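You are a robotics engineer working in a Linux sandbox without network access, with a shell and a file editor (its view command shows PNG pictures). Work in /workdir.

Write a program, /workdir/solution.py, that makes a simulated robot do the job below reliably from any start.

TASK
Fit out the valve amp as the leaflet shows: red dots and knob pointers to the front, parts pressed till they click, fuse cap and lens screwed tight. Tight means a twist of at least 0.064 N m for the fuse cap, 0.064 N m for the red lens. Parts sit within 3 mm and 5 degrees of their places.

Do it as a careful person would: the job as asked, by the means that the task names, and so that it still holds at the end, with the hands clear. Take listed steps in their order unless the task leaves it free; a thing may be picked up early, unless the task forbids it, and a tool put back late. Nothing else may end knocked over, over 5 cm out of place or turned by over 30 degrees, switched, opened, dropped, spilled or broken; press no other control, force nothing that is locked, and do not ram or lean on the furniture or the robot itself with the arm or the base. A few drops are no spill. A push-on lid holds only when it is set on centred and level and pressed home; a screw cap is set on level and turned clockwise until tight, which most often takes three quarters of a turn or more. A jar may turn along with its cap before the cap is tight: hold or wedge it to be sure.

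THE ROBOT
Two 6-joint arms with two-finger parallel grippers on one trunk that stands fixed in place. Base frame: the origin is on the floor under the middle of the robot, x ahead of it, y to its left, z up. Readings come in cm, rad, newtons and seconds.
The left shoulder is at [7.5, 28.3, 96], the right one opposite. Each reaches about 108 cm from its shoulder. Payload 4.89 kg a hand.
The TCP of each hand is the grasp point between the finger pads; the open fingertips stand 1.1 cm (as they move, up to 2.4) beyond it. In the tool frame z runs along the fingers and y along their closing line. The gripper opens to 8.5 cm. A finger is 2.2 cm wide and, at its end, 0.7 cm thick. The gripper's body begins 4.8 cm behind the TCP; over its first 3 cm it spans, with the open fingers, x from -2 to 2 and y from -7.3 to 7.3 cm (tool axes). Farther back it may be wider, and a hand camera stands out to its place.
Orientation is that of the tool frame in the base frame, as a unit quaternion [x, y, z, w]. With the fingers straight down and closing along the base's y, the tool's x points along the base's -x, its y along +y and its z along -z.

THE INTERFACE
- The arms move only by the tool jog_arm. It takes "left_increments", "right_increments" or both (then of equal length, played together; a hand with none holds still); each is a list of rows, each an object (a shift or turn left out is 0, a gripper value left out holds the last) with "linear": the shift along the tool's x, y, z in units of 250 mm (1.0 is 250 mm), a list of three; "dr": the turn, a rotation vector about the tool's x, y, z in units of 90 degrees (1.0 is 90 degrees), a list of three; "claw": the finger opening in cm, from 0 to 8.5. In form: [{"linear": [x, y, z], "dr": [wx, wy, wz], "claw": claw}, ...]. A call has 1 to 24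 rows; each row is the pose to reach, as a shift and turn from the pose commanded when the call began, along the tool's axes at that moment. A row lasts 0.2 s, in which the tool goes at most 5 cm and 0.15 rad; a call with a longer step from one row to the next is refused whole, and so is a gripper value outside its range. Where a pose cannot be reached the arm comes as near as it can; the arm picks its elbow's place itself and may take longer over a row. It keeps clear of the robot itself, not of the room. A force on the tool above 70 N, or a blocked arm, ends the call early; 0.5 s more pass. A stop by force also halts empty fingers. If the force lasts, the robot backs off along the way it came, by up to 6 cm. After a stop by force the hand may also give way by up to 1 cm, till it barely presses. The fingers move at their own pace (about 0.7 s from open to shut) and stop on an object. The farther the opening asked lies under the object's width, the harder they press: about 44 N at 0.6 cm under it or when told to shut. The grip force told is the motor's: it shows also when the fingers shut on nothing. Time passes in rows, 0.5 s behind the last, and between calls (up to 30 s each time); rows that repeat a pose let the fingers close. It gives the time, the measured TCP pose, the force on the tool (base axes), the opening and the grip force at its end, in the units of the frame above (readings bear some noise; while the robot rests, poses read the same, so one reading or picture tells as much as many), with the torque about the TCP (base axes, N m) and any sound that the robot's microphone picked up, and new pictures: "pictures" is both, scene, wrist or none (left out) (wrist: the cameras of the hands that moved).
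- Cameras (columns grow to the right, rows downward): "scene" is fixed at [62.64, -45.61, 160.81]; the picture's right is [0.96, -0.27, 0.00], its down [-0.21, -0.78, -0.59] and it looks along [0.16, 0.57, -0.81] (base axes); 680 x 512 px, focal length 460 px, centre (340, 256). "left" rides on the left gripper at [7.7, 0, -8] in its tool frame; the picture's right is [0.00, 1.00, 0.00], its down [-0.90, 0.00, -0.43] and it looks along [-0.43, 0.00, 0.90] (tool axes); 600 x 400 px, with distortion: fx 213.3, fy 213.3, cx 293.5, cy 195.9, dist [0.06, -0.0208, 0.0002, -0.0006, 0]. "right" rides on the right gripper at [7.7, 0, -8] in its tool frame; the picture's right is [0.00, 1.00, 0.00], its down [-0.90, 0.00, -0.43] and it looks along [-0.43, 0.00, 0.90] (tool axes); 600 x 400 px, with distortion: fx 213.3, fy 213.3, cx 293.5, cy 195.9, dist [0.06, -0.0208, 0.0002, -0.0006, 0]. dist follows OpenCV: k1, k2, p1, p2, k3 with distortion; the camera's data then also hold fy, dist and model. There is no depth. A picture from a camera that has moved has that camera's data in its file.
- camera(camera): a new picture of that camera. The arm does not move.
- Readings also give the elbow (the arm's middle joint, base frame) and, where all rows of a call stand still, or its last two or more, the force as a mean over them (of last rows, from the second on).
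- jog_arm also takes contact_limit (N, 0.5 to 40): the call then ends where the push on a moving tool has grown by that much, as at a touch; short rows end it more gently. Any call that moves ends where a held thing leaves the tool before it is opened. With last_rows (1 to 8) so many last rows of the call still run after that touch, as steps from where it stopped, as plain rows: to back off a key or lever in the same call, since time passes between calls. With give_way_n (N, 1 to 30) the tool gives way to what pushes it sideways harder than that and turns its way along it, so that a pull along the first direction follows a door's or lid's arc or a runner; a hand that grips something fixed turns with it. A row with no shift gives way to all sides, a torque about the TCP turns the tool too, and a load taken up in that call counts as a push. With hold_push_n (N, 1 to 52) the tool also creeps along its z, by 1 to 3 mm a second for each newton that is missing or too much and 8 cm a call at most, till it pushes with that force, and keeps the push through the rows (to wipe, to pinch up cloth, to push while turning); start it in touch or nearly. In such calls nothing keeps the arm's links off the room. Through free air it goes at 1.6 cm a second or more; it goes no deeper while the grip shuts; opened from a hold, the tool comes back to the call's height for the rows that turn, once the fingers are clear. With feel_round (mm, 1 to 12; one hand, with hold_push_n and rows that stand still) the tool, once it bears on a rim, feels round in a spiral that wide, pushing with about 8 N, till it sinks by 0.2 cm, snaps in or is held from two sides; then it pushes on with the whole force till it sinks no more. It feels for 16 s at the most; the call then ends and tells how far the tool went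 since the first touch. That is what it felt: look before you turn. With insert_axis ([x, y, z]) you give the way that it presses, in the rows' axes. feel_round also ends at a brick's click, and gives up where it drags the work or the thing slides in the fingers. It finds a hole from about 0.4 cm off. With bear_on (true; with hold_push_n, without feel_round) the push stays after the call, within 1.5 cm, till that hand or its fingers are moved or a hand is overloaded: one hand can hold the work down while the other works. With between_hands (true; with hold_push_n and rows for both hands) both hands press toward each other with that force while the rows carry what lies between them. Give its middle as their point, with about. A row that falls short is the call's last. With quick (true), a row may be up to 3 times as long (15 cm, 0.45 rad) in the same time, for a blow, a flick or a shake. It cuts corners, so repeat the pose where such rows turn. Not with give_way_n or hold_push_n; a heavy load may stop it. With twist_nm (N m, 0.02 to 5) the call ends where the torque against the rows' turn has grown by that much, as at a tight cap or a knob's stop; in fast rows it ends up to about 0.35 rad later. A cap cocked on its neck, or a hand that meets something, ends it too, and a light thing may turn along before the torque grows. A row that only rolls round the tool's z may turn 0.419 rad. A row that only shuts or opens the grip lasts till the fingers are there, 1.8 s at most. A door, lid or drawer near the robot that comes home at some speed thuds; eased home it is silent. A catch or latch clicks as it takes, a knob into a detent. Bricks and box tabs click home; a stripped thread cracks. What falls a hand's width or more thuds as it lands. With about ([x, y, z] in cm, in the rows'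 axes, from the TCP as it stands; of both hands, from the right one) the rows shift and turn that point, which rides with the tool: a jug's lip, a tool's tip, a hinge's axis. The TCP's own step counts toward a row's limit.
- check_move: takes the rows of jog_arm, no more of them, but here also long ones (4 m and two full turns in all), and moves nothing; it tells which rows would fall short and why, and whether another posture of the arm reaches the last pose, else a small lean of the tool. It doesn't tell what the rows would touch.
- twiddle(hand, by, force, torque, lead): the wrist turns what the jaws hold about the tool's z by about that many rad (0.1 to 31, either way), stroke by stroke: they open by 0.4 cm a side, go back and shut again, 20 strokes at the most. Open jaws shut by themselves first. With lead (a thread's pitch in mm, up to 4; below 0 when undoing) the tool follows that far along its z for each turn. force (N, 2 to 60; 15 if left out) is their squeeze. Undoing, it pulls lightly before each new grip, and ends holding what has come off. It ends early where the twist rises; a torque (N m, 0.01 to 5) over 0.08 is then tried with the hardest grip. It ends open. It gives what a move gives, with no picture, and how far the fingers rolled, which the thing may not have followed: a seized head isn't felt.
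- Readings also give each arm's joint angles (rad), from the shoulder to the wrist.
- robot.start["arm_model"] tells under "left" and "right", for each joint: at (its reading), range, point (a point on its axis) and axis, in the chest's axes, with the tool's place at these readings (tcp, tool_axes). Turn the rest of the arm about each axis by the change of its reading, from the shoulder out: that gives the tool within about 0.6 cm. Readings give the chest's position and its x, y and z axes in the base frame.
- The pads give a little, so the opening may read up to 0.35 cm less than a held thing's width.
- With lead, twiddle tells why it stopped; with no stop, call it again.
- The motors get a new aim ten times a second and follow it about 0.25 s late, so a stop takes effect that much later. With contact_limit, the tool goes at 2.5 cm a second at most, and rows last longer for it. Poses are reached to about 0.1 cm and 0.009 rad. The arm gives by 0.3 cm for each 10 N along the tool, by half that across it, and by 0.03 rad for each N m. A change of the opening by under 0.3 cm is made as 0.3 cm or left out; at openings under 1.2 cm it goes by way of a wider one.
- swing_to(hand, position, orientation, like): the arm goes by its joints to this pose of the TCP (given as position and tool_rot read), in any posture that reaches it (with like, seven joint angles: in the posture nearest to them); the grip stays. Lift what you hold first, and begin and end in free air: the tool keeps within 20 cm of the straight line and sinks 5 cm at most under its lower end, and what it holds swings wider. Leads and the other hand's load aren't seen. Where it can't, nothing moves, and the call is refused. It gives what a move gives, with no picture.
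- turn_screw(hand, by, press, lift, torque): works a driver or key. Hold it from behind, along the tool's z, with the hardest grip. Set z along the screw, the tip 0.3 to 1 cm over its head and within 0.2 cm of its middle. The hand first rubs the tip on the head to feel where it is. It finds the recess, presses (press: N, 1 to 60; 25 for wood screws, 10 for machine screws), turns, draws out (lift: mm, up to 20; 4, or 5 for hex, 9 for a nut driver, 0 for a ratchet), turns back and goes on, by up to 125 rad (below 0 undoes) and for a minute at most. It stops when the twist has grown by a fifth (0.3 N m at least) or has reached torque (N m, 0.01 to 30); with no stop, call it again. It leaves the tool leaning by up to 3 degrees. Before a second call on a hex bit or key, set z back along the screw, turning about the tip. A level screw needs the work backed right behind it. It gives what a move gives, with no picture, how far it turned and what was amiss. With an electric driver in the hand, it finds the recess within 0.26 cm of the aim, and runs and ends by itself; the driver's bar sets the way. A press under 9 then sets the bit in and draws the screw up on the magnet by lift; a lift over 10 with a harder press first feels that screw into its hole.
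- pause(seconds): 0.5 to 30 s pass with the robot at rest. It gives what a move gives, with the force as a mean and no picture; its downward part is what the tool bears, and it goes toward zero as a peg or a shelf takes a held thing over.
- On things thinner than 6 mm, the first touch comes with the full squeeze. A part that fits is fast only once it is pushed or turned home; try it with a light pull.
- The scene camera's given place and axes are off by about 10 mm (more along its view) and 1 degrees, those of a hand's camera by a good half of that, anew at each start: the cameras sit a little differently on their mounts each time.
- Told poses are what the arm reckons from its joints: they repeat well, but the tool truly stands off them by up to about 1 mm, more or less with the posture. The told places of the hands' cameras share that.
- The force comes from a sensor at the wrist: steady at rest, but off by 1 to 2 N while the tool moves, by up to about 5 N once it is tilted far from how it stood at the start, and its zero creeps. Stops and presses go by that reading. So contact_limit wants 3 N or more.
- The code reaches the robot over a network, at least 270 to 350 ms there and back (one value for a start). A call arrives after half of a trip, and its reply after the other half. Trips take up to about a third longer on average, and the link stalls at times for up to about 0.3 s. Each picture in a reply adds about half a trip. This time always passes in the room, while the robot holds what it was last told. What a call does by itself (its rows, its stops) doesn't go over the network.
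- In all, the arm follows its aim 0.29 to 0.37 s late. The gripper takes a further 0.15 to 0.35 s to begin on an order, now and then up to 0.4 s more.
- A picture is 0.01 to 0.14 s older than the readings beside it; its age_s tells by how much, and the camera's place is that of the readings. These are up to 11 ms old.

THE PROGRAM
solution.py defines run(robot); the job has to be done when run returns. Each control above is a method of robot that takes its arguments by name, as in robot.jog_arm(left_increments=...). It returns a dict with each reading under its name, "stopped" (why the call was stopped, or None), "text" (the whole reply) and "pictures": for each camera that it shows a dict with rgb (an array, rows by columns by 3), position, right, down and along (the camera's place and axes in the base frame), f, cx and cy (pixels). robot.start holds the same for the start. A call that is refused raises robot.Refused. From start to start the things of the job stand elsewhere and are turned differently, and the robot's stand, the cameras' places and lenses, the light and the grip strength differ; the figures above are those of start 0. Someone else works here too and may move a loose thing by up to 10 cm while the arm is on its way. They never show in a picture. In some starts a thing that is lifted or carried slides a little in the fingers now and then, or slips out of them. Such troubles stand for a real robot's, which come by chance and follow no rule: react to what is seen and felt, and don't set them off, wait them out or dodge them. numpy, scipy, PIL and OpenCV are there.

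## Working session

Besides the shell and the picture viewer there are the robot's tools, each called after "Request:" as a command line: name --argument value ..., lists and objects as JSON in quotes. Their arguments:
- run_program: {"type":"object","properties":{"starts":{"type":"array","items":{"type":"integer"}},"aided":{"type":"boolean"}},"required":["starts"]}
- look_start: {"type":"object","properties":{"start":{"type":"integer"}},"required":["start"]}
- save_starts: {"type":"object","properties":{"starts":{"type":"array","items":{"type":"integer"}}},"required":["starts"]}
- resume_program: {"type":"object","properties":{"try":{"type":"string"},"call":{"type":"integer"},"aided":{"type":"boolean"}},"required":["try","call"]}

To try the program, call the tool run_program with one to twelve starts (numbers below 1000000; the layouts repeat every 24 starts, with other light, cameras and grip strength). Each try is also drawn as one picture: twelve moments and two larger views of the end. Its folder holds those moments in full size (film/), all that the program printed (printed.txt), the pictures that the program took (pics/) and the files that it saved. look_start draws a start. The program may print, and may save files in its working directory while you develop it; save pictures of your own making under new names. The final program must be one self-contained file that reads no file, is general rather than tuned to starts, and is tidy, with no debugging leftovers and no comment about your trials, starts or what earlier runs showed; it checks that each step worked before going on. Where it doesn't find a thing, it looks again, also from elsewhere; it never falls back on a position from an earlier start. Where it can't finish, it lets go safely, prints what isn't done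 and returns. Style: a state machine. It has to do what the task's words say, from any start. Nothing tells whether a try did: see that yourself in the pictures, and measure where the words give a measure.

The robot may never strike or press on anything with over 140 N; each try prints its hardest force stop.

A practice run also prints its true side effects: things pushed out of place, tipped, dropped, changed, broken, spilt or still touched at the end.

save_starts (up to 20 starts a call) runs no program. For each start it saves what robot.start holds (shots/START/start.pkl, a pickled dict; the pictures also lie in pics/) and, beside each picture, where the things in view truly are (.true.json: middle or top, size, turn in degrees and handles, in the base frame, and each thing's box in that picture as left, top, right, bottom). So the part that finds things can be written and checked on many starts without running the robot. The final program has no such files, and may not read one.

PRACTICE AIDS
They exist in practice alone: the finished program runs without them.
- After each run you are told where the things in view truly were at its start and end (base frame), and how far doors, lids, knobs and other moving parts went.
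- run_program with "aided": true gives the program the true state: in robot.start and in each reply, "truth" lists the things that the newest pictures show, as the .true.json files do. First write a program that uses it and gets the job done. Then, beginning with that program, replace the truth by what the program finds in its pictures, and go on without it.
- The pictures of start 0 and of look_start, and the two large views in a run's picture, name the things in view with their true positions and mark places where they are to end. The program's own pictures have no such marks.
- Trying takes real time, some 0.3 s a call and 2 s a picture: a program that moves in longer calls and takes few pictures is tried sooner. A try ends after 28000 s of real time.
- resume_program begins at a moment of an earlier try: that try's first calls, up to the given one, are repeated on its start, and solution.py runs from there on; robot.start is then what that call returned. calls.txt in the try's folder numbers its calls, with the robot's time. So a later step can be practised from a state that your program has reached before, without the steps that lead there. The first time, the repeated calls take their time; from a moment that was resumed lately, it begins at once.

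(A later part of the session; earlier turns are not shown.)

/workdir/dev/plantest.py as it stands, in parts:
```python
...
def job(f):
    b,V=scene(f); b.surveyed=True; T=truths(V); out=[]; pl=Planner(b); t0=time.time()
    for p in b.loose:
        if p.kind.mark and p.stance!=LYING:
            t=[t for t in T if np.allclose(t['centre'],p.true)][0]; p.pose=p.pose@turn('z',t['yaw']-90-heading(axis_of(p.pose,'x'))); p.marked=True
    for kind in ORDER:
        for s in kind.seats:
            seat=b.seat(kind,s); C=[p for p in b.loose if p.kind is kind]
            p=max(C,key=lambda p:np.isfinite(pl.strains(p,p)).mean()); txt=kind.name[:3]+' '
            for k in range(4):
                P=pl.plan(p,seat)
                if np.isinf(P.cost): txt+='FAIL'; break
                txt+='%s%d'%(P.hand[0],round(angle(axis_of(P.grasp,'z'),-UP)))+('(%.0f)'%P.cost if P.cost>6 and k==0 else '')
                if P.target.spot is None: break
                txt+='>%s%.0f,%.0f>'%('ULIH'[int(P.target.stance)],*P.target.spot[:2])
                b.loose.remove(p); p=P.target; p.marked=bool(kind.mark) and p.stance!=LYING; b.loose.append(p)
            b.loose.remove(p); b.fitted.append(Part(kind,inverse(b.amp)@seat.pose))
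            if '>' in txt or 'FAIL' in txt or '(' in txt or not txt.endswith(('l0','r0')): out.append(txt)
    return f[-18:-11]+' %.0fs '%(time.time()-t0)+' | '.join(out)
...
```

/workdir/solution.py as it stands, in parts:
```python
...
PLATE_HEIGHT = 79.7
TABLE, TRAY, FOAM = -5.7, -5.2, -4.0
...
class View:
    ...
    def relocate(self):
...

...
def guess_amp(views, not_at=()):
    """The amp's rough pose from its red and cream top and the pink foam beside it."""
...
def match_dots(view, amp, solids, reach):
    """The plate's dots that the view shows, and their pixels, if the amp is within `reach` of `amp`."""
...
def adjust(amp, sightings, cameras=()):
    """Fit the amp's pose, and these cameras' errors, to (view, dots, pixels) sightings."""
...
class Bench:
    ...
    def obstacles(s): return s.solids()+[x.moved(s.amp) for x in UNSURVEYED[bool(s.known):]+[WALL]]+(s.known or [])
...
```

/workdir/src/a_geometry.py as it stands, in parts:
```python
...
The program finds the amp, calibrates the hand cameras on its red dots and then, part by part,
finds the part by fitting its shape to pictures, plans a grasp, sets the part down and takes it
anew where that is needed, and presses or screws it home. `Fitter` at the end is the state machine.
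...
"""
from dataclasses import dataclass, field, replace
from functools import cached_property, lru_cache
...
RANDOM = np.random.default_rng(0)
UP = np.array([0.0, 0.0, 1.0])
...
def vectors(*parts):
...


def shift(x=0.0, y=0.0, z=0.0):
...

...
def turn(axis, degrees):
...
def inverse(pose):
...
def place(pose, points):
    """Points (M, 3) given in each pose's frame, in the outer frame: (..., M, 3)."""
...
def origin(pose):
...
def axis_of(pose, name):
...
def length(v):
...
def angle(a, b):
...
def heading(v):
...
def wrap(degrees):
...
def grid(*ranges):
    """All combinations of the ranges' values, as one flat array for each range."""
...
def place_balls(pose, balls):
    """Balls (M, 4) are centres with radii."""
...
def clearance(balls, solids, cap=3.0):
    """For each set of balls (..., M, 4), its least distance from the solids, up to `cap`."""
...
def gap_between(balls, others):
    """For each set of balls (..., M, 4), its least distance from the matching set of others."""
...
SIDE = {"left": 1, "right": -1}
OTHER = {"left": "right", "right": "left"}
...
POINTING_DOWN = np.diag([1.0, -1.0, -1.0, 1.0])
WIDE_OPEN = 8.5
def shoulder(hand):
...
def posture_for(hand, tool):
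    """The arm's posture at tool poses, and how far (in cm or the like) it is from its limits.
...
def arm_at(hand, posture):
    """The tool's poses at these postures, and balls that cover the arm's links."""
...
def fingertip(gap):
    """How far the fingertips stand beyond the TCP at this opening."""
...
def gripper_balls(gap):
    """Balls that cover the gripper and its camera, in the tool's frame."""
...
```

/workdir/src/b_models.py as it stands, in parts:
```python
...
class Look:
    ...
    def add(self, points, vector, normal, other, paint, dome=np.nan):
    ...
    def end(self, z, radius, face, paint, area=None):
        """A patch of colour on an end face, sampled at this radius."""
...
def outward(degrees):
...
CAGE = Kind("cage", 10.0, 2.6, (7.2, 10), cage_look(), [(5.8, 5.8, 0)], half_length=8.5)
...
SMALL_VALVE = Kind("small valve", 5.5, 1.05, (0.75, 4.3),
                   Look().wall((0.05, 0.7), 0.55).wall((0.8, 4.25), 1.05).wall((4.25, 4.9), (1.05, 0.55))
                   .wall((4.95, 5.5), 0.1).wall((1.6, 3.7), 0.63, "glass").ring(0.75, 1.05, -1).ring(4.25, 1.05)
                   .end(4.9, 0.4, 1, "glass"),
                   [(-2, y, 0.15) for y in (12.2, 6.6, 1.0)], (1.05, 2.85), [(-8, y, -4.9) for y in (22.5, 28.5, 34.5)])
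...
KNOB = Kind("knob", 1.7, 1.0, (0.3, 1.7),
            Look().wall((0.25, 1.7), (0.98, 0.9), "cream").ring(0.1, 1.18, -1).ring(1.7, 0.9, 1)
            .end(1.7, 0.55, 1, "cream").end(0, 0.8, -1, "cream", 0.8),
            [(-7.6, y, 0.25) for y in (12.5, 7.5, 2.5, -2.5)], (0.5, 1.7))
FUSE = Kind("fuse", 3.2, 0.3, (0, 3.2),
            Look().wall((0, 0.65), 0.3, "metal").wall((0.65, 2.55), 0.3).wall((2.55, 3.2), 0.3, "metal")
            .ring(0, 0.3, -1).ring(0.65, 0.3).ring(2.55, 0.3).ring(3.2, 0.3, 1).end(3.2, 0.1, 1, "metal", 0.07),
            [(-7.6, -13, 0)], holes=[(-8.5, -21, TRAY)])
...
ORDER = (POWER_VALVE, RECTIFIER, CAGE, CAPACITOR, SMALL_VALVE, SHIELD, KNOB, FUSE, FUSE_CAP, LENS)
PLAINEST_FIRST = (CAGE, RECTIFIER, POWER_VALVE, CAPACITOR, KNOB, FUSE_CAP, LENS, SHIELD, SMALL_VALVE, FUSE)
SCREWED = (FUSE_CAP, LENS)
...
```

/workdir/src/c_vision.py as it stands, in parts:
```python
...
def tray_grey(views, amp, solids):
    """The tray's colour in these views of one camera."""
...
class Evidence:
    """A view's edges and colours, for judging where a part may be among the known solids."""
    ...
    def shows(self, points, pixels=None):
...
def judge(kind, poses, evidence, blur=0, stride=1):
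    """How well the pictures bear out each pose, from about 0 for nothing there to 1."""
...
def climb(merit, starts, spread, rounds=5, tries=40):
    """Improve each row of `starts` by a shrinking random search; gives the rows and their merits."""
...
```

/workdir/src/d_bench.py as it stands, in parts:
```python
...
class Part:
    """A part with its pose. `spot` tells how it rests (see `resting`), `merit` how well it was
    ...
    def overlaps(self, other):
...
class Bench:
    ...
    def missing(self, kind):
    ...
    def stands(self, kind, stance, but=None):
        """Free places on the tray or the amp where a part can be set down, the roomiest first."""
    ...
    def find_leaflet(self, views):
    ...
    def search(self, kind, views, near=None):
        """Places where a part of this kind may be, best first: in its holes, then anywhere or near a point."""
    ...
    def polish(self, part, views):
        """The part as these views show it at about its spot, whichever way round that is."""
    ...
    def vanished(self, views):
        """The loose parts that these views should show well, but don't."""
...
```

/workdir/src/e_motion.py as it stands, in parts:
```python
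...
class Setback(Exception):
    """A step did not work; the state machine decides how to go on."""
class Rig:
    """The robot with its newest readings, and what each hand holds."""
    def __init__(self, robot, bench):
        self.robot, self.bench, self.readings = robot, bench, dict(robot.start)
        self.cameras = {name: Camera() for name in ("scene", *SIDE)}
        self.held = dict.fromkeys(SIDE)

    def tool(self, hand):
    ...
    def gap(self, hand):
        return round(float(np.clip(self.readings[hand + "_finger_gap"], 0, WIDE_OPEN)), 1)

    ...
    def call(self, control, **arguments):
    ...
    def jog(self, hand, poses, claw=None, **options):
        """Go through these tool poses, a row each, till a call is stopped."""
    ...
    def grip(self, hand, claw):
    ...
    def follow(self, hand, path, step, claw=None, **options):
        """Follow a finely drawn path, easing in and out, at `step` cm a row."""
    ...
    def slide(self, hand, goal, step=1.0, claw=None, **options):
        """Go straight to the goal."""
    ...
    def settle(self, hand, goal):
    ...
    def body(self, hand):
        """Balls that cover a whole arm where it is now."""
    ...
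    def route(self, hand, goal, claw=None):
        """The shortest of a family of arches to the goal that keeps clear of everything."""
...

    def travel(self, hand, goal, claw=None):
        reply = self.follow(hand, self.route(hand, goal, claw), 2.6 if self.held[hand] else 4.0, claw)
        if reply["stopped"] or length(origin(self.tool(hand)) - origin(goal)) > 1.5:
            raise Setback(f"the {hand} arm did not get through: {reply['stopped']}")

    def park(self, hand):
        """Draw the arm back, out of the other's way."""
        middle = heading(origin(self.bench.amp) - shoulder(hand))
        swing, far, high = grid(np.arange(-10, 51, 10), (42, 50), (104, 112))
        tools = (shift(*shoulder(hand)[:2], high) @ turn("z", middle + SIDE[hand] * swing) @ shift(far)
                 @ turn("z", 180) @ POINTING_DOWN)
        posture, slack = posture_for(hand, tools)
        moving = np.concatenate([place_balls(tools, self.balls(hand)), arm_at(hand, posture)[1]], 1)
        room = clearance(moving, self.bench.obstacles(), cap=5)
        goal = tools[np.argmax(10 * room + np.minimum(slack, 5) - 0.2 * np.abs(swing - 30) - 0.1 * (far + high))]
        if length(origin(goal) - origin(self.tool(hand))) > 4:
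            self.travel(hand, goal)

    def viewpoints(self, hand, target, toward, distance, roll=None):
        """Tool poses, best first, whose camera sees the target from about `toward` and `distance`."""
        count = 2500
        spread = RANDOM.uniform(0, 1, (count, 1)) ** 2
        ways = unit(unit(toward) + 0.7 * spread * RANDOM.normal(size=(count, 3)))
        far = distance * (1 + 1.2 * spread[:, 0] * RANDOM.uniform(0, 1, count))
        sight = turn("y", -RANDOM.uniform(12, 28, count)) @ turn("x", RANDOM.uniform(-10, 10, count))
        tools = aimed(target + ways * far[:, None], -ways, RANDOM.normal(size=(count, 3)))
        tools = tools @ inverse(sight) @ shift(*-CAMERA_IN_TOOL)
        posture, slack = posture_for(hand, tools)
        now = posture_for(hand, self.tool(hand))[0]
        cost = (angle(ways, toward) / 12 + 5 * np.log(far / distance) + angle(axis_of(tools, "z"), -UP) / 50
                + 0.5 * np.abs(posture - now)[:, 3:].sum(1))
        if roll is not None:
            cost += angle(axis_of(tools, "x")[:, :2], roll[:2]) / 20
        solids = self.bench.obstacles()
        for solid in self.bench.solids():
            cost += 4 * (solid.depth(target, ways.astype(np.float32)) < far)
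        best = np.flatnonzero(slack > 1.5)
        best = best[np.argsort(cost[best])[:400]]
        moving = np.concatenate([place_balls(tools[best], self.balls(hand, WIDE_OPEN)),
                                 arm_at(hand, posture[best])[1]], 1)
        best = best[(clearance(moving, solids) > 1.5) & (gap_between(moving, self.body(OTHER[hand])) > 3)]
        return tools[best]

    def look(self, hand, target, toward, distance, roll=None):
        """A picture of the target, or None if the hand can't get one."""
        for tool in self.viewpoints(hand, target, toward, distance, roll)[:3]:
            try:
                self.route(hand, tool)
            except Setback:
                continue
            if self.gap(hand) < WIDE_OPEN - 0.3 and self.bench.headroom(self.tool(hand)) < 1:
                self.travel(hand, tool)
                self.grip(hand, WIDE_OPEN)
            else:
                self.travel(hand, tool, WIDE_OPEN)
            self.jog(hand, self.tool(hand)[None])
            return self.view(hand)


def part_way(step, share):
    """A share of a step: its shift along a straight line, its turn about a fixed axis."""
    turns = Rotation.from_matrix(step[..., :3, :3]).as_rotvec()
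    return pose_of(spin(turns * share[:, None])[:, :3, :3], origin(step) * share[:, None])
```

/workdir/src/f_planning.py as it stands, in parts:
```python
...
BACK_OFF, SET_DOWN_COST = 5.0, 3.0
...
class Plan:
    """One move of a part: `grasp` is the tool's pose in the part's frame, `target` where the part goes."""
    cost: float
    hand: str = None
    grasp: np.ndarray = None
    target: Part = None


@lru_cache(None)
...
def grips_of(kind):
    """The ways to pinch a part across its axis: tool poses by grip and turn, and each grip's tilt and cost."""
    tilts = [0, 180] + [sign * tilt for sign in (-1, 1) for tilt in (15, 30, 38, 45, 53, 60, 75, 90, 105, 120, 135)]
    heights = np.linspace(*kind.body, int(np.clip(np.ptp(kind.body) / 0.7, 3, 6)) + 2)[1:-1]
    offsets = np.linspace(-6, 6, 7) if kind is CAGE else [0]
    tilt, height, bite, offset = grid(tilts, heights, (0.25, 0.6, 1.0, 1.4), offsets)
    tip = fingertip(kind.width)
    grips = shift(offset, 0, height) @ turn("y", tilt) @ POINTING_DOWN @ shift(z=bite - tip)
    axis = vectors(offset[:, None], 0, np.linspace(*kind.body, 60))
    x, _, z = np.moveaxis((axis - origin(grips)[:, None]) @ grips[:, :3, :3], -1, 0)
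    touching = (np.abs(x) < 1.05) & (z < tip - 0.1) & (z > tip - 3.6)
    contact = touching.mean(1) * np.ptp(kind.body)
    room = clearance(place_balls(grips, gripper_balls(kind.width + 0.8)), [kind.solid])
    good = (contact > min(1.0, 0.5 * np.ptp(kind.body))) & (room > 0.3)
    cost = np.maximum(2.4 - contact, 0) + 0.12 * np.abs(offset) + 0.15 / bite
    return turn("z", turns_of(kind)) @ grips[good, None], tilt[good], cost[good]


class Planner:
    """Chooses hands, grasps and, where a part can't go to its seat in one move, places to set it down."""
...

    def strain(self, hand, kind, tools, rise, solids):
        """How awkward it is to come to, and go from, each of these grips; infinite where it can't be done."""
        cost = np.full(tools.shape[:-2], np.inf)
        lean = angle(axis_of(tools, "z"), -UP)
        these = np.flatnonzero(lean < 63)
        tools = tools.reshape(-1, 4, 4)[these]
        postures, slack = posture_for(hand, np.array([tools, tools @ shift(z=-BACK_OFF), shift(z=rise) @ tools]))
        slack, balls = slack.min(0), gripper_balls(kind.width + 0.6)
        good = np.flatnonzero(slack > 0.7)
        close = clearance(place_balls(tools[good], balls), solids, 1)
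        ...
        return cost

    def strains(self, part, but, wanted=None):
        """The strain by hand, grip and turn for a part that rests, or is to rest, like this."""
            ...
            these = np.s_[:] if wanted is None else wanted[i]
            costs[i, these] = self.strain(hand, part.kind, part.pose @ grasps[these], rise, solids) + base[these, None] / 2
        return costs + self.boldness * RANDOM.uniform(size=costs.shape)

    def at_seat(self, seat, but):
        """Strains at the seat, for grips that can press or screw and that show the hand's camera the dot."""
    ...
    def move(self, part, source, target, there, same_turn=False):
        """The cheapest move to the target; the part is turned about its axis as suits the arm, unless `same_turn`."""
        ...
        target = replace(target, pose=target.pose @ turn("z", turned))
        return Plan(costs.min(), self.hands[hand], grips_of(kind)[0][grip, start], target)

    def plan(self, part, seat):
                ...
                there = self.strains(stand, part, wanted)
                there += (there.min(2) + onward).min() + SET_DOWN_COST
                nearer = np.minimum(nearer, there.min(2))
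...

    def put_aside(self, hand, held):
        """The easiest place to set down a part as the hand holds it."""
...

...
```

```bash
cd /workdir && python - <<'E'
s=open('src/f_planning.py').read()
s=s.replace("""    target: Part = None
""","""    target: Part = None
    width: float = None
""")
s=s.replace('''`target` where the part goes."""''','''`target` where the part goes,
    and `width` what the fingers are to close on."""''')
s=s.replace("heights = np.linspace(*kind.body, int(np.clip(np.ptp(kind.body) / 0.7, 3, 6)) + 2)[1:-1]","heights = np.linspace(kind.body[0] + 0.25, kind.body[1] - 0.25, int(np.clip(np.ptp(kind.body) / 0.6, 3, 7)))")
a=s.index("    def strain("); b=s.index("    def strains(")
s=s[:a]+'''    def strain(self, hand, gap, tools, rise, solids, least=0.08):
        """How awkward it is to come to, and go from, each of these tool poses; infinite where it can't be done."""
        cost = np.full(tools.shape[:-2], np.inf)
        lean = angle(axis_of(tools, "z"), -UP)
        these = np.flatnonzero(lean < 63)
        tools = tools.reshape(-1, 4, 4)[these]
        postures, slack = posture_for(hand, np.array([tools, tools @ shift(z=-BACK_OFF), shift(z=rise) @ tools]))
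        slack, balls = slack.min(0), gripper_balls(gap)
        good = np.flatnonzero(slack > 0.7)
        close = clearance(place_balls(tools[good], balls), solids, 1) - least
        good, close = good[close > 0], close[close > 0]
        ways = [shift(z=up) @ tools[good] for up in np.arange(0.8, rise, 1.6)]
        ways += [tools[good] @ shift(z=-back) for back in (1.5, 3.2, BACK_OFF)]
        room = clearance(place_balls(np.array(ways), balls), solids, 1).min(0)
        room = np.minimum(room, clearance(arm_at(hand, postures[0, good])[1], solids, 2) - 1) - least
        cost.flat[these[good]] = np.where(room > 0, (lean.flat[these[good]] / 30) ** 2 + 1.5 / slack[good]
                                          + 0.15 / (close + 0.08) + 0.3 / (np.abs(room) + 0.08), np.inf)
        return cost

'''+s[b:]
s=s.replace("""            costs[i, these] = self.strain(hand, part.kind, part.pose @ grasps[these], rise, solids) + base[these, None] / 2
        return costs + self""","""            costs[i, these] = self.strain(hand, part.kind.width + 0.6, part.pose @ grasps[these], rise, solids)
        return costs + base[:, None] / 2 + self""")
s=s.replace("grips_of(kind)[0][grip, start], target)","grips_of(kind)[0][grip, start], target, kind.width)")
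a=s.index("    def put_aside(")
s=s[:a]+'''    def rescue(self, part):
        """A move that frees a part from a tight place, by a grip with little room or from end to end."""
        kind, solids, rise = part.kind, self.bench.obstacles(part), self.bench.rise(part, part)

        def across(rows):
            return (turn("z", 180 * rows[:, 0]) @ shift(z=np.mean(kind.body) + rows[:, 1] * np.ptp(kind.body) / 2)
                    @ turn("y", 150 * rows[:, 2]) @ POINTING_DOWN @ shift(z=0.65 + 0.35 * rows[:, 3] - fingertip(kind.width)))

        def endwise(rows):
            return (shift(z=kind.height / 2) @ turn("z", 180 * rows[:, 0]) @ turn("x", 90)
                    @ turn("z", 180 * (rows[:, 2] > 0)) @ turn("y", 90) @ turn("z", 0) @ shift(
                        0.25 * kind.radius * rows[:, 1], 0, 0.5 + 0.4 * rows[:, 3] - fingertip(kind.height)))

        best, flat_ended = Plan(np.inf), kind.body == (0, kind.height)
        for hand, (grasps, width) in product(self.hands, [(across, kind.width)] + [(endwise, kind.height)] * flat_ended):
            def merit(rows):
                rows = np.clip(rows, -1, 1)
                return 0.5 * rows[:, 3] - self.strain(hand, width + 0.5, part.pose @ grasps(rows), rise, solids, -0.15)

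            rows = RANDOM.uniform(-1, 1, (60000, 4))
            rows, merits = climb(merit, rows[np.argsort(-merit(rows))[:6]], 0.05)
            if -merits.max() < best.cost:
                grasp = grasps(np.clip(rows, -1, 1))[merits.argmax()]
                plan = self.put_aside(hand, Part(kind, inverse(grasp)), width, part)
                best = min(best, replace(plan, cost=plan.cost / 2 - merits.max()), key=lambda plan: plan.cost)
        return best

    def put_aside(self, hand, held, width, but=None):
        """The easiest place to set down a part as the hand holds it."""
        kind, grasp, best = held.kind, inverse(held.pose), Plan(np.inf)
        for stance in (UPRIGHT,) if kind is CAGE else (UPRIGHT, LYING):
            for stand in self.bench.stands(kind, stance, but):
                poses = stand.pose @ turn("z", np.arange(0, 360, 180 if kind is CAGE else 10))
                costs = self.strain(hand, width + 0.6, poses @ grasp, self.bench.rise(stand, but), self.bench.obstacles(but))
                costs += stance * SET_DOWN_COST + stand_cost(stand) + self.boldness * RANDOM.uniform()
                if costs.min() < best.cost:
                    best = Plan(costs.min(), hand, grasp, replace(stand, pose=poses[costs.argmin()]), width)
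        return best

    def opening(self, width, tool, but=None):
        """How far to open the fingers around a part: they stay as far from other things as from it."""
        for margin in (0.9, 0.7, 0.55, 0.42):
            balls = place_balls(shift(z=margin) @ tool, gripper_balls(width + 2 * margin))
            if clearance(balls, self.bench.obstacles(but)) > 0.7 * margin:
                return width + 2 * margin
        return width + 0.55


def stand_cost(stand):
    """A part that is set down up on the amp could fall off it."""
    return 0.3 * max(stand.pose[2, 3] - PLATE_HEIGHT + 3, 0) * (stand.kind is not CAGE)
'''
s=s.replace(' @ turn("z", 0) @ shift(\n                        0.25','\n                    @ shift(0.25')
s=s.replace("there += (there.min(2) + onward).min() + SET_DOWN_COST","there += (there.min(2) + onward).min() + SET_DOWN_COST + stand_cost(stand)")
open('src/f_planning.py','w').write(s)

s=open('src/e_motion.py').read()
s=s.replace("        self.held = dict.fromkeys(SIDE)\n","        self.held, self.parked = dict.fromkeys(SIDE), set()\n")
a=s.index("    def travel("); b=s.index("    def viewpoints(")
s=s[:a]+'''    def travel(self, hand, goal, claw=None):
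        """Go to the goal through free air, with the other arm out of the way."""
        self.park(OTHER[hand])
        self.parked.discard(hand)
        self.fly(hand, goal, claw)

    def fly(self, hand, goal, claw=None):
        cramped = claw and clearance(place_balls(self.tool(hand), gripper_balls(claw)), self.bench.obstacles()) < 1
        path = self.route(hand, goal, None if cramped else claw)
        reply = self.follow(hand, path, 2.6 if self.held[hand] else 4.0, None if cramped else claw)
        if reply["stopped"] or length(origin(self.tool(hand)) - origin(goal)) > 1.5:
            raise Setback(f"the {hand} arm did not get through: {reply['stopped']}")
        if cramped:
            self.grip(hand, claw)

    def park(self, hand):
        """Draw the arm back, out of the other's way."""
        if hand in self.parked:
            return
        middle = heading(origin(self.bench.amp) - shoulder(hand))
        swing, far, high = grid(np.arange(-10, 51, 10), (42, 50), (104, 112))
        tools = (shift(*shoulder(hand)[:2], high) @ turn("z", middle + SIDE[hand] * swing) @ shift(far)
                 @ turn("z", 180) @ POINTING_DOWN)
        posture, slack = posture_for(hand, tools)
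        moving = np.concatenate([place_balls(tools, self.balls(hand)), arm_at(hand, posture)[1]], 1)
        room = clearance(moving, self.bench.obstacles(), cap=5)
        self.fly(hand, tools[np.argmax(10 * room + np.minimum(slack, 5) - 0.2 * np.abs(swing - 30) - 0.1 * (far + high))])
        self.parked.add(hand)

'''+s[b:]
s=s.replace("best = best[(clearance(moving, solids) > 1.5) & (gap_between(moving, self.body(OTHER[hand])) > 3)]\n        return tools[best]",
"""high = (moving[..., 2] - moving[..., 3]).min(1) > PLATE_HEIGHT + TABLE + 7
        return tools[best[high & (clearance(moving, solids) > 1.5) & (gap_between(moving, self.body(OTHER[hand])) > 3)]]""")
a=s.index("        for tool in self.viewpoints("); b=s.index("def part_way")
s=s[:a]+'''        self.park(OTHER[hand])
        for tool in self.viewpoints(hand, target, toward, distance, roll)[:3]:
            try:
                self.route(hand, tool, WIDE_OPEN)
            except Setback:
                continue
            self.travel(hand, tool, WIDE_OPEN)
            return self.still_view(hand)

    def still_view(self, hand):
        self.call("jog_arm", **{hand + "_increments": [{}]})
        return self.view(hand)

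    def lower(self, hand, depth):
        """Go straight down till something is touched, or by this depth."""
        return self.slide(hand, shift(z=-depth) @ self.tool(hand), 0.5, contact_limit=4.5)

    def push(self, hand, force):
        """Press straight down, feeling round for the hole."""
        down = -UP @ self.tool(hand)[:3, :3]
        slant = {"insert_axis": down.tolist()} if down[2] < 0.995 else {}
        return self.call("jog_arm", **{hand + "_increments": [{}] * 8}, hold_push_n=force, feel_round=4, **slant)


'''+s[b:]
open('src/e_motion.py','w').write(s)
E
cat > src/g_fitter.py <<'E'


# ---------------------------------------------------------------- the job

# A look is a point on the bench, the way from it to the camera (both in the amp's frame) and the distance.
DOT_LOOKS = [((0, 4, 0), (-0.5, 0.1, 1), 24), ((0, 4, 0), (-0.3, 0.55, 1), 20), ((0, 4, 0), (-0.45, -0.35, 1), 20),
             ((0, -2, 0), (-0.2, 0, 1), 18), ((0, 7, 0), (-0.7, 0, 1), 18)]
DOT_ROLLS = (0, -75, 75, 40, -40)
BENCH_LOOKS = [((0, 30, -4), (-0.8, -0.1, 1), 27), ((2, 30, -4), (0, 0, 1), 28), ((2, 44, -5), (-0.1, -0.2, 1), 27),
               ((-4, 44, -5), (-0.6, 0, 1), 27), ((-14, 28, -5), (-0.3, 0, 1), 27),
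               ((0, -26, -4), (-0.8, 0.1, 1), 27), ((0, -26, -4), (0, 0, 1), 28), ((12, -26, -5), (-0.3, 0.2, 1), 27),
               ((12, -34, -5), (-0.3, -0.5, 1), 27), ((-6, -40, -5), (-0.3, -0.2, 1), 27)]
SETBACKS_PER_PART, CLEAR_MARK, TIGHT = 10, 0.13, 0.085


class Fitter:
    """The state machine: each state is a method that does one step, checks it and returns the next state."""

    def __init__(self, robot):
        self.bench = Bench()
        self.rig, self.planner = Rig(robot, self.bench), Planner(self.bench)
        self.jobs = [(kind, seat) for kind in ORDER for seat in kind.seats]
        self.start_views = [self.rig.view(name, picture) for name, picture in robot.start["pictures"].items()]
        self.views, self.wrong_amps, self.mistaken = [], [], []
        self.hand = self.part = self.plan = self.last_seen = None
        self.setbacks = self.searches = self.moves = 0

    def run(self):
        state = self.find_amp
        while state:
            try:
                state = state()
            except Setback as setback:
                print(f"{state.__name__}: {setback}")
                self.setbacks += 1
                self.planner.boldness = 0.7 * self.setbacks
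                state = self.recover if self.setbacks < SETBACKS_PER_PART else self.give_up

    @property
    def seat(self):
        return self.bench.seat(*self.jobs[0])

    @property
    def held(self):
        """The held part in the base frame."""
        held = self.rig.held[self.hand]
        return replace(held, pose=self.rig.tool(self.hand) @ held.pose)

    def nearest_hand(self, point):
        return min(self.planner.hands, key=lambda hand: length(point - shoulder(hand)))

    def look_at_bench(self, hand, point, way, distance, roll=0):
        amp = self.bench.amp
        return self.rig.look(hand, place(amp, [point])[0], amp[:3, :3] @ way, distance,
                             axis_of(amp @ turn("z", 180 + roll), "x"))

    # ------------------------------------------------------------ states: finding things

    def find_amp(self):
        """Find the amp, and calibrate both hands' cameras on its red dots."""
        bench, sightings, hands = self.bench, [], []
        bench.amp = guess_amp(self.start_views, self.wrong_amps)
        if bench.amp is None:
            return self.give_up
        for hand in sorted(SIDE, key=lambda hand: length(origin(bench.amp) - shoulder(hand))):
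            found = []
            for (point, way, distance), roll in zip(DOT_LOOKS, DOT_ROLLS):
                view = len(found) < 3 and self.look_at_bench(
                    hand, point, np.multiply(way, [1, SIDE[hand], 1]), distance, roll * SIDE[hand])
                dots, pixels = match_dots(view, bench.amp, bench.solids(), 4.5) if view else ([], [])
                if len(dots) >= 5:
                    found.append((view, dots, pixels))
                    bench.amp = adjust(bench.amp, sightings + found, [self.rig.cameras[name] for name in hands + [hand]])
            if len(found) >= 2:
                sightings, hands = sightings + found, hands + [hand]
                self.rig.cameras[hand].grey = tray_grey([view for view, _, _ in found], bench.amp, bench.solids())
        if not hands:
            self.wrong_amps.append(bench.amp)
            self.start_views = [self.rig.view("scene"), *self.start_views]
            raise Setback("the amp is not where it seemed to be")
        self.planner.hands, self.sightings = hands, sightings
        return self.survey

    def survey(self):
        """Look over the whole bench, each time from somewhat different places."""
        bench, views = self.bench, []
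        looks = [(self.nearest_hand(place(bench.amp, [point])[0]), point, way, distance)
                 for point, way, distance in BENCH_LOOKS]
        for hand, point, way, distance in sorted(looks, key=lambda look: look[0] in self.rig.parked):
            other = min(self.searches, 1) * RANDOM.normal(size=(2, 3)) * [1, 1, 0]
            views.append(self.look_at_bench(hand, point + 5 * other[0], way + 0.3 * other[1], distance))
        self.views, self.last_seen, self.mistaken = [view for view in views if view], None, []
        if self.sightings:
            self.views += [view for view, _, _ in self.sightings]
            sightings = [(view, *match_dots(view, bench.amp, bench.solids(), 0.6)) for view in self.views]
            bench.amp = adjust(bench.amp, [one for one in sightings if len(one[1]) >= 3],
                               [self.rig.cameras[hand] for hand in self.planner.hands])
            for view in self.views:
                view.relocate()
            self.sightings = None
        if not bench.leaflet:
            bench.find_leaflet(self.views)
        return self.take_stock

    def look_around(self):
        """Look, from several sides, around the place where a part was last seen."""
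        middle = place(inverse(self.bench.amp), [self.last_seen])[0] * [1, 1, 0] + [0, 0, FOAM]
        hand, ways = self.nearest_hand(self.last_seen), outward(np.array([180, 100, 260, 0]) + RANDOM.uniform(-30, 30))
        views = [self.look_at_bench(hand, middle + 3 * way, 0.45 * way + UP, 24) for way in ways]
        self.views, self.mistaken = [view for view in views if view], []
        return self.take_stock

    def take_stock(self):
        """Find every part that is still to be fitted, and look closely at the doubtful ones."""
        bench, doubtful = self.bench, []
        for kind in [kind for kind in PLAINEST_FIRST if bench.missing(kind)]:
            for part in bench.search(kind, self.views, self.last_seen):
                if not any(part.overlaps(other) for other in bench.loose + [p for p in self.mistaken if p.kind is kind]):
                    bench.loose.append(bench.polish(part, self.views))
                    doubtful += bench.loose[-1:] * (part.stance != IN_HOLE and part.merit < PLAIN)
                if not bench.missing(kind):
                    break
        if not any(map(bench.missing, ORDER)):
            bench.surveyed = True
        mistaken = [part for part in sorted(doubtful, key=lambda part: part.middle[1])
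                    if not self.examine(self.nearest_hand(part.middle), part)]
        self.mistaken += mistaken
        if mistaken and len(self.mistaken) < 6:
            return self.take_stock
        if not any(map(bench.missing, ORDER)):
            self.searches = 0
            return self.choose
        self.searches += 1
        if self.searches <= 3:
            return self.look_around if self.last_seen is not None and self.searches == 1 else self.survey
        bench.surveyed, self.searches = True, 0
        if bench.missing(self.jobs[0][0]) == sum(kind is self.jobs[0][0] for kind, _ in self.jobs):
            raise Setback(f"can't find a {self.jobs[0][0].name}")
        return self.choose

    def examine(self, hand, part):
        """Take close pictures of a part and fit it anew. Gives the pictures, or none if the part isn't there."""
        kind, lying = part.kind, part.stance == LYING
        front = heading(shoulder(hand) - part.middle)
        if lying:
            along = heading(axis_of(part.pose, "z"))
            sides = [along + np.clip(wrap(front - along), -25, 25), front,
                     along + 180 + np.clip(wrap(front - along - 180), -25, 25)]
        else:
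            front = heading(-axis_of(self.bench.amp, "x"))
            sides = [front - 40, front + 40]
        distance = 13 + 0.8 * kind.height
        views = [self.rig.look(hand, part.middle, (0.3 if side == front else 0.8) * outward(side) + UP, distance)
                 for side in sides]
        views = [view for view in views if view]
        if not views:
            raise Setback(f"can't get a look at the {kind.name}")
        found = self.bench.polish(part, views)
        if found.merit < FAINT:
            self.bench.loose.remove(part)
            return []
        part.pose, part.spot, part.merit, part.marked = found.pose, found.spot, found.merit, False
        return views

    def read_mark(self, hand, part, views):
        """Find the dot or pointer of a standing part, going round it if need be."""
        front = heading(-axis_of(self.bench.amp, "x"))
        for side in (0, 100, -100, 160, -160, None):
            degrees, clarity = find_mark(part.kind, part.pose, self.bench.evidence(views, part))
            if clarity > (0.3 if part.kind in (SMALL_VALVE, KNOB) else 0.18) or side is None:
                break
            views += filter(None, [self.rig.look(hand, part.middle, outward(front + side) + UP, 16)])
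        if clarity < 0.06:
            raise Setback(f"can't see the mark on the {part.kind.name}")
        part.pose, part.marked = part.pose @ turn("z", degrees), True

    # ------------------------------------------------------------ states: moving a part

    def choose(self):
        """Choose the part, of the kind that is next, which is the easiest to pick up."""
        if not self.jobs:
            return self.finish
        parts = [part for part in self.bench.loose if part.kind is self.jobs[0][0]]
        if not parts:
            return self.survey
        strains = {part: self.planner.strains(part, part) for part in parts}
        self.part = self.part if self.part in parts and not self.setbacks else min(parts, key=lambda p: strains[p].min())
        direct = strains[self.part].min(2) + np.minimum(self.planner.at_seat(self.seat, self.part).min(2), 6)
        self.hand = self.planner.hands[direct.min(1).argmin()] if np.isfinite(direct.min()) else self.nearest_hand(
            self.part.middle)
        return self.inspect

    def inspect(self):
        """Look closely at the part and at what lies around it, and plan its move."""
        part = self.part
        views = self.examine(self.hand, part)
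        if not views:
            return self.lose(part)
        for other in self.bench.vanished(views):
            if other is not part and not self.examine(self.hand, other):
                return self.lose(other)
        if part.kind.mark and part.stance in (UPRIGHT, IN_HOLE):
            self.read_mark(self.hand, part, views)
        self.plan = self.planner.plan(part, self.seat)
        if np.isinf(self.plan.cost) or (self.setbacks > 2 and part.stance == LYING):
            self.plan = min(self.plan, self.planner.rescue(part), key=lambda plan: plan.cost)
        self.moves += 1
        if np.isinf(self.plan.cost) or self.moves > 8:
            raise Setback(f"no way to move the {part.kind.name}")
        self.hand, self.views = self.plan.hand, views
        return self.pick

    def lose(self, part):
        """A part is not where it was: look for it."""
        print(f"the {part.kind.name} is no longer where it was")
        self.bench.loose = [other for other in self.bench.loose if other is not part]
        self.last_seen, self.searches = part.middle, 0
        return self.look_around

    def pick(self):
        rig, hand, part, plan = self.rig, self.hand, self.part, self.plan
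        tool = part.pose @ plan.grasp
        opening = self.planner.opening(plan.width, tool, part)
        rig.travel(hand, tool @ shift(z=-BACK_OFF), opening)
        evidence = self.bench.evidence([rig.still_view(hand)], part)
        if evidence[0].shows(part.balls[:, :3]).mean() > 0.5 and judge(part.kind, part.pose[None], evidence, 1.5)[0] < 0.05:
            raise Setback(f"the {part.kind.name} does not show at its place")
        reply = rig.slide(hand, tool, 0.5, contact_limit=7)
        short = length(origin(rig.tool(hand)) - origin(tool))
        if short < 0.35:
            if not reply["stopped"]:
                rig.settle(hand, tool)
            rig.grip(hand, max(plan.width - 0.8, 0))
            if abs(rig.readings[hand + "_finger_gap"] - plan.width) < 0.3 + 0.04 * plan.width:
                return self.lift
            rig.grip(hand, opening)
        rig.slide(hand, tool @ shift(z=-BACK_OFF))
        raise Setback(f"missed the {part.kind.name}" if short < 0.35 else f"touched something at the {part.kind.name}")

    def lift(self):
        rig, hand, part = self.rig, self.hand, self.part
        rise = self.bench.rise(part, part)
        self.bench.loose.remove(part)
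        rig.held[hand] = replace(part, pose=inverse(self.plan.grasp))
        rig.slide(hand, shift(z=rise) @ rig.tool(hand), 0.8)
        self.check_hold()
        return self.carry

    def check_hold(self):
        if self.rig.readings[self.hand + "_finger_gap"] < self.plan.width - 0.3 - 0.04 * self.plan.width:
            raise Setback(f"the {self.held.kind.name} has slipped out")

    def above_target(self):
        """The tool's pose that holds the part over its target."""
        target = self.plan.target
        return shift(z=self.bench.rise(target)) @ target.pose @ inverse(self.rig.held[self.hand].pose)

    def carry(self):
        self.rig.travel(self.hand, self.above_target())
        self.check_hold()
        return self.line_up

    def line_up(self):
        """See how the part sits in the fingers and where the amp is, and correct for both."""
        rig, hand, target = self.rig, self.hand, self.plan.target
        to_seat, view = target.spot is None, rig.still_view(self.hand)
        seen = self.see_held(view, to_seat)
        dots, pixels = match_dots(view, self.bench.amp, self.bench.solids() + [self.held.solid], 1.2)
        if len(dots) >= 3:
            amp = adjust(self.bench.amp, [(view, dots, pixels)])
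            if length(place(amp, dots) - place(self.bench.amp, dots)).mean() > 0.15:
                target.pose, self.bench.amp = amp @ inverse(self.bench.amp) @ target.pose, amp
        tool = target.pose @ inverse(rig.held[hand].pose)
        strain = self.planner.strain(hand, self.plan.width + 0.5, tool[None], self.bench.rise(target),
                                     self.bench.obstacles(), -0.1)
        if np.isinf(strain[0]) or (to_seat and not seen):
            raise Setback(f"the {target.kind.name} does not sit right in the fingers")
        rig.slide(hand, self.above_target())
        rig.settle(hand, self.above_target())
        return self.insert if to_seat else self.set_down

    def see_held(self, view, with_mark):
        """Fit the held part to the hand's picture; tells whether it, and its mark if asked, showed."""
        held, tool = self.rig.held[self.hand], self.rig.tool(self.hand)
        kind, evidence, pads = held.kind, [Evidence(view, [])], shift(z=1.2)

        def poses(rows):
            return tool @ shift(*rows[:, :3].T) @ pads @ turn("y", rows[:, 3]) @ inverse(pads) @ held.pose

        def merit(rows, blur):
            doubt = ((rows / [0.25, 0.25, 0.3, 3]) ** 2).sum(1)
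            return judge(kind, poses(rows), evidence, blur) - 0.02 * np.log1p(doubt)

        rows = vectors(*grid(np.arange(-1.2, 1.3, 0.2), [0], np.arange(-2, 2.1, 0.25), range(-24, 25, 6)))
        rows = np.r_[rows[np.argsort(-merit(rows, 2))[:6]], np.zeros((2, 4))]
        rows = climb(lambda rows: merit(rows, 1), rows, [0.1, 0.08, 0.1, 2], 3)[0]
        rows, merits = climb(lambda rows: merit(rows, 0), rows, [0.04, 0.03, 0.04, 1], 4)
        slipped = merits.max() > merits[-2:].max() + 0.05
        row = rows[merits.argmax() if slipped else len(rows) - 2 + merits[-2:].argmax()]
        pose = poses(row[None])[0]
        if slipped:
            print(f"the {kind.name} has shifted in the fingers")
            held.pose = inverse(tool) @ poses(row[None] * [1, 0, 1, 1])[0]
        if with_mark and kind.mark:
            degrees, clarity = find_mark(kind, pose, evidence)
            if clarity < CLEAR_MARK:
                return False
            held.pose = held.pose @ turn("z", degrees)
        return merits.max() > 0.08

    def height_over_target(self):
        return self.held.pose[2, 3] - self.plan.target.pose[2, 3]

    def descend(self, near_enough):
        """Lower the part onto its target, feeling for the way in where it catches; gives the sounds heard."""
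        sounds = ""
        for _ in range(3):
            sounds += str(self.rig.lower(self.hand, self.height_over_target() + 0.4).get("heard"))
            self.check_hold()
            if self.height_over_target() < near_enough:
                return sounds
            sounds += str(self.rig.push(self.hand, 8).get("heard"))
        if self.height_over_target() >= near_enough:
            raise Setback(f"the {self.held.kind.name} catches {self.height_over_target():.1f} cm over its place")
        return sounds

    def set_down(self):
        self.descend(0.5)
        self.part = replace(self.plan.target, merit=PLAIN)
        self.let_go()
        self.bench.loose.append(self.part)
        return self.choose

    def let_go(self):
        rig, hand = self.rig, self.hand
        rig.grip(hand, self.planner.opening(self.plan.width, rig.tool(hand)))
        rig.held[hand] = None
        rig.slide(hand, rig.tool(hand) @ shift(z=-BACK_OFF), 0.8)

    def insert(self):
        kind = self.held.kind
        if kind in SCREWED:
            self.descend(1.3)
            return self.screw
        sounds = self.descend(1.4)
        for force in (12,) if kind is FUSE else (32, 42, 52):
            if "snap" not in sounds:
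                sounds += str(self.rig.push(self.hand, force).get("heard"))
        if ("snap" not in sounds and kind is not FUSE) or self.height_over_target() > 0.4:
            raise Setback(f"the {kind.name} did not go home")
        return self.release

    def screw(self):
        """Turn the part clockwise, stroke by stroke, till it is tight."""
        rig, hand, kind = self.rig, self.hand, self.held.kind
        rolls = np.arange(-180, 181, 3)
        tools = rig.tool(hand) @ turn("z", rolls)
        free = posture_for(hand, tools)[1] > 0.7
        for depth in (0, self.height_over_target()):
            free &= clearance(place_balls(shift(z=0.5 - depth) @ tools, gripper_balls(kind.width + 0.9)),
                              self.bench.obstacles()) > 0.35
        first = max(rolls[~free & (rolls < 0)].max(initial=-183) + 3, -90)
        last = min(rolls[~free & (rolls > 0)].min(initial=183) - 3, 90)
        centre, roll, turned = rig.tool(hand), 0, 0
        while turned < 2500 and last - first > 15:
            reply = rig.jog(hand, centre @ turn("z", np.linspace(roll, last, int((last - roll) / 6) + 2)[1:]),
                            twist_nm=TIGHT, hold_push_n=3)
            twist, turned = rig.readings[hand + "_moment"][2], turned + last - roll
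            centre[:3, 3] = origin(rig.tool(hand)) + 0.008 * rig.force(hand) * [1, 1, 0]
            rig.grip(hand, kind.width + 0.9)
            twist -= rig.readings[hand + "_moment"][2]
            if reply["stopped"] and twist > TIGHT - 0.012 and self.height_over_target() < 0.4:
                return self.release
            roll = first
            rig.slide(hand, centre @ turn("z", roll))
            rig.grip(hand, kind.width - 0.4)
            self.check_hold()
        raise Setback(f"the {kind.name} does not get tight")

    def release(self):
        kind, seat = self.jobs.pop(0)
        print(f"{kind.name} fitted")
        self.let_go()
        self.bench.fitted.append(Part(kind, inverse(self.bench.amp) @ self.bench.seat(kind, seat).pose))
        self.setbacks = self.moves = self.planner.boldness = 0
        return self.choose

    # ------------------------------------------------------------ states: setbacks and the end

    def recover(self):
        """After a setback: put aside what is held, or look for what was dropped, and start the part anew."""
        rig, hand = self.rig, self.hand
        if self.bench.amp is None or any(self.bench.amp is wrong for wrong in self.wrong_amps):
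            return self.find_amp
        if not (hand and rig.held[hand]):
            return self.choose
        held = self.held
        rig.slide(hand, shift(z=self.bench.rise(held)) @ rig.tool(hand), 0.8)
        try:
            self.check_hold()
        except Setback:
            rig.held[hand] = None
            return self.lose(held)
        self.see_held(rig.still_view(hand), False)
        plan = self.planner.put_aside(hand, rig.held[hand], self.plan.width)
        if np.isinf(plan.cost):
            raise Setback(f"no place to put down the {held.kind.name}")
        self.plan = plan
        return self.carry

    def give_up(self):
        print("not done:", ", ".join(kind.name for kind, _ in self.jobs))
        self.jobs = []
        if self.hand and self.rig.held[self.hand]:
            with suppress(Setback):
                self.rig.lower(self.hand, self.held.middle[2] - PLATE_HEIGHT - TABLE)
                self.let_go()
        return self.finish

    def finish(self):
        for hand in sorted(SIDE, key=lambda hand: hand != self.hand) if self.bench.amp is not None else ():
            with suppress(Setback):
                self.rig.park(hand)


def run(robot):
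    Fitter(robot).run()
E
sed -i 's/^from dataclasses import/from contextlib import suppress\nfrom dataclasses import/' src/a_geometry.py
sed -i 's/self.hand = self.part = self.plan = self.last_seen = None/self.hand = self.part = self.plan = self.last_seen = self.sightings = None/' src/g_fitter.py
cat > dev/hooks.py <<'E'


# ======== dev hooks
import pickle,time,traceback,builtins
LOG=open('log.txt','w'); CUR={}; SHOTS=[]; np.set_printoptions(precision=2,suppress=True,linewidth=200)
def log(*a): builtins.print('%4.0f'%CUR['f'].rig.readings['time'] if CUR else '',*a,file=LOG,flush=True)
def print(*a):
    log('##',*a)
    if 'fitted' not in str(a): builtins.print('%.0f'%CUR['f'].rig.readings['time'],str(a[0])[:90])
NAMES={'power valve':'black power valve','rectifier':'brown rectifier valve','capacitor':'can capacitor','small valve':'small valve','shield':'valve shield','knob':'cream knob','fuse':'mains fuse','fuse cap':'fuse cap','lens':'red lens','cage':'cage'}
def terr(p):
    T=[t for t in CUR.get('truth') or [] if t['name']==NAMES[p.kind.name]]
    if not T: return ''
    t=min(T,key=lambda t:length(p.middle-t['centre'])); s='ERR%s tilt%s'%(p.middle-t['centre'],t['tilt'])
    return s+(' yaw%.1f'%wrap(heading(axis_of(p.pose,'x'))-t['yaw']+90) if p.kind.mark and t['tilt']<20 else '')
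def desc(p): return '%s %s m%.2f %s'%(p.kind.name,p.spot.round(1) if p.spot is not None else 'seat',p.merit,terr(p))
def patch(cls,name,after):
    f=getattr(cls,name)
    def g(self,*a,**k):
        r=f(self,*a,**k); after(self,r,*a,**k); return r
    g.__name__=name; setattr(cls,name,g)
def _call(rig,r,control,**k):
    if r.get('truth'): CUR['truth']=r['truth']
    h=k.get('camera') or ('left' if 'left_increments' in k else 'right')
    if control=='camera':
        pic=dict(r['pictures'][h]); pic['rgb']=cv2.imencode('.jpg',pic['rgb'],[1,93])[1]; f=CUR['f']
        SHOTS.append(dict(name=h,picture=pic,truth=r.get('truth'),tools={x:rig.tool(x) for x in SIDE},gaps={x:rig.gap(x) for x in SIDE},time=r['time'],state=CUR.get('state'),amp=f.bench.amp,
            held=rig.held.get(h) and (rig.held[h].kind.name,rig.held[h].pose),part=f.part and (f.part.kind.name,f.part.pose,f.part.spot),
            loose=[(p.kind.name,p.pose,p.spot) for p in f.bench.loose],fitted=[(p.kind.name,p.pose) for p in f.bench.fitted]))
    elif r['stopped'] or r.get('heard') or 'hold_push_n' in k or 'twist_nm' in k:
        f=CUR['f']; o={x:y for x,y in k.items() if 'incr' not in x and x!='insert_axis'}
        log('   call',*o.values(),'F',rig.force(h),'M%.3f'%r[h+'_moment'][2],'gap',r[h+'_finger_gap'],'over%.2f'%f.height_over_target() if rig.held[h] else '',r.get('heard') or '',str(r['stopped'])[:70],*[l[-22:] for l in r['text'].split('\n') if 'first touch' in l])
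patch(Rig,'call',_call)
patch(Fitter,'examine',lambda f,r,h,p:log('  exam',h[0],len(r),desc(p)))
patch(Fitter,'read_mark',lambda f,r,h,p,v:log('  mark',len(v),terr(p)))
_fm=find_mark
def find_mark(*a):
    r=_fm(*a); CUR['mark']=r; return r
patch(Fitter,'see_held',lambda f,r,v,m:log('  held',r,np.array(CUR.get('mark',0)) if m else '',terr(f.held)))
patch(Fitter,'take_stock',lambda f,r:log('  stock',*['%s%.2f'%(p.kind.name[:3],p.merit) for p in f.bench.loose]))
patch(Fitter,'survey',lambda f,r:log('  amp',origin(f.bench.amp),heading(axis_of(f.bench.amp,'x')).round(2),f.planner.hands,bool(f.bench.leaflet)))
def _plan(f,r):
    if r==f.pick: P=f.plan; log('  plan %.1f'%P.cost,P.hand,'tilt%.0f lean%.0f'%(angle(axis_of(P.grasp,'z'),-UP),angle(axis_of(f.part.pose@P.grasp,'z'),-UP)),'tip%.1f'%place(P.grasp,[(0,0,fingertip(P.width))])[0,2],'w',P.width,'->',P.target.spot)
patch(Fitter,'inspect',_plan)
patch(Fitter,'insert',lambda f,r:log('  inserted over%.2f'%f.height_over_target()))
for n in 'find_amp survey look_around take_stock choose inspect pick lift carry line_up set_down insert screw release recover'.split():
    def mk(n,f):
        def g(self): CUR['state']=n; return f(self)
        g.__name__=n; return g
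    setattr(Fitter,n,mk(n,getattr(Fitter,n)))
def run(robot):
    f=CUR['f']=Fitter(robot); globals().get('setup',lambda f:0)(f)
    try: f.run()
    except Exception: builtins.print(traceback.format_exc()[-700:]); log(traceback.format_exc())
    builtins.print('END left',len(f.jobs),'fitted',len(f.bench.fitted),'t',f.rig.readings['time'],'cpu%.0f'%time.process_time())
    pickle.dump(dict(data=SHOTS,amp=f.bench.amp,errors={h:c.error for h,c in f.rig.cameras.items()},greys={h:c.grey for h,c in f.rig.cameras.items()},leaflet=f.bench.leaflet and (f.bench.leaflet.pose,f.bench.leaflet.half)),open('shots.pkl','wb'))
E
cat > build.sh <<'E'
#!/bin/sh
# ./build.sh -> final file; ./build.sh dev [extra.py] -> with logging hooks
cd /workdir; cat src/[a-z]*.py > solution.py
[ "$1" = dev ] && cat dev/hooks.py $2 >> solution.py
python -c "import solution" && wc -l solution.py
E
chmod +x build.sh; sed -i 's/\[a-f\]/[a-g]/' dev/ds.py; ./build.sh dev
sed -i "s/if np.isinf(P.cost): txt+='FAIL'; break/if np.isinf(P.cost): P=pl.rescue(p); txt+='RESCUE'\n                if np.isinf(P.cost): txt+='FAIL'; break/" dev/plantest.py; OMP_NUM_THREADS=1 python dev/plantest.py 1 8
```

```text
1934 solution.py
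_start7 113s cag r15 | cap l45(11)>H0,25>l0 | cap l45(12)>H0,32>l0 | sma RESCUEFAIL | shi r60(12)>U-9,22>l0 | shi r90(15)>L-9,24>l45 | shi r90(15)>L-9,24>l45
start41 58s pow l15 | rec l15 | cag l30 | cap l45(11)>H0,25>l0 | cap l45(11)>H0,32>l0 | shi r38(7) | shi r60(15)>U-9,24>l0 | shi RESCUEr90>L-10,-34>l38 | kno r30(6) | kno r15 | kno r15 | kno r15
```

```bash
cd /workdir && ./build.sh dev
```

```text
1934 solution.py
```

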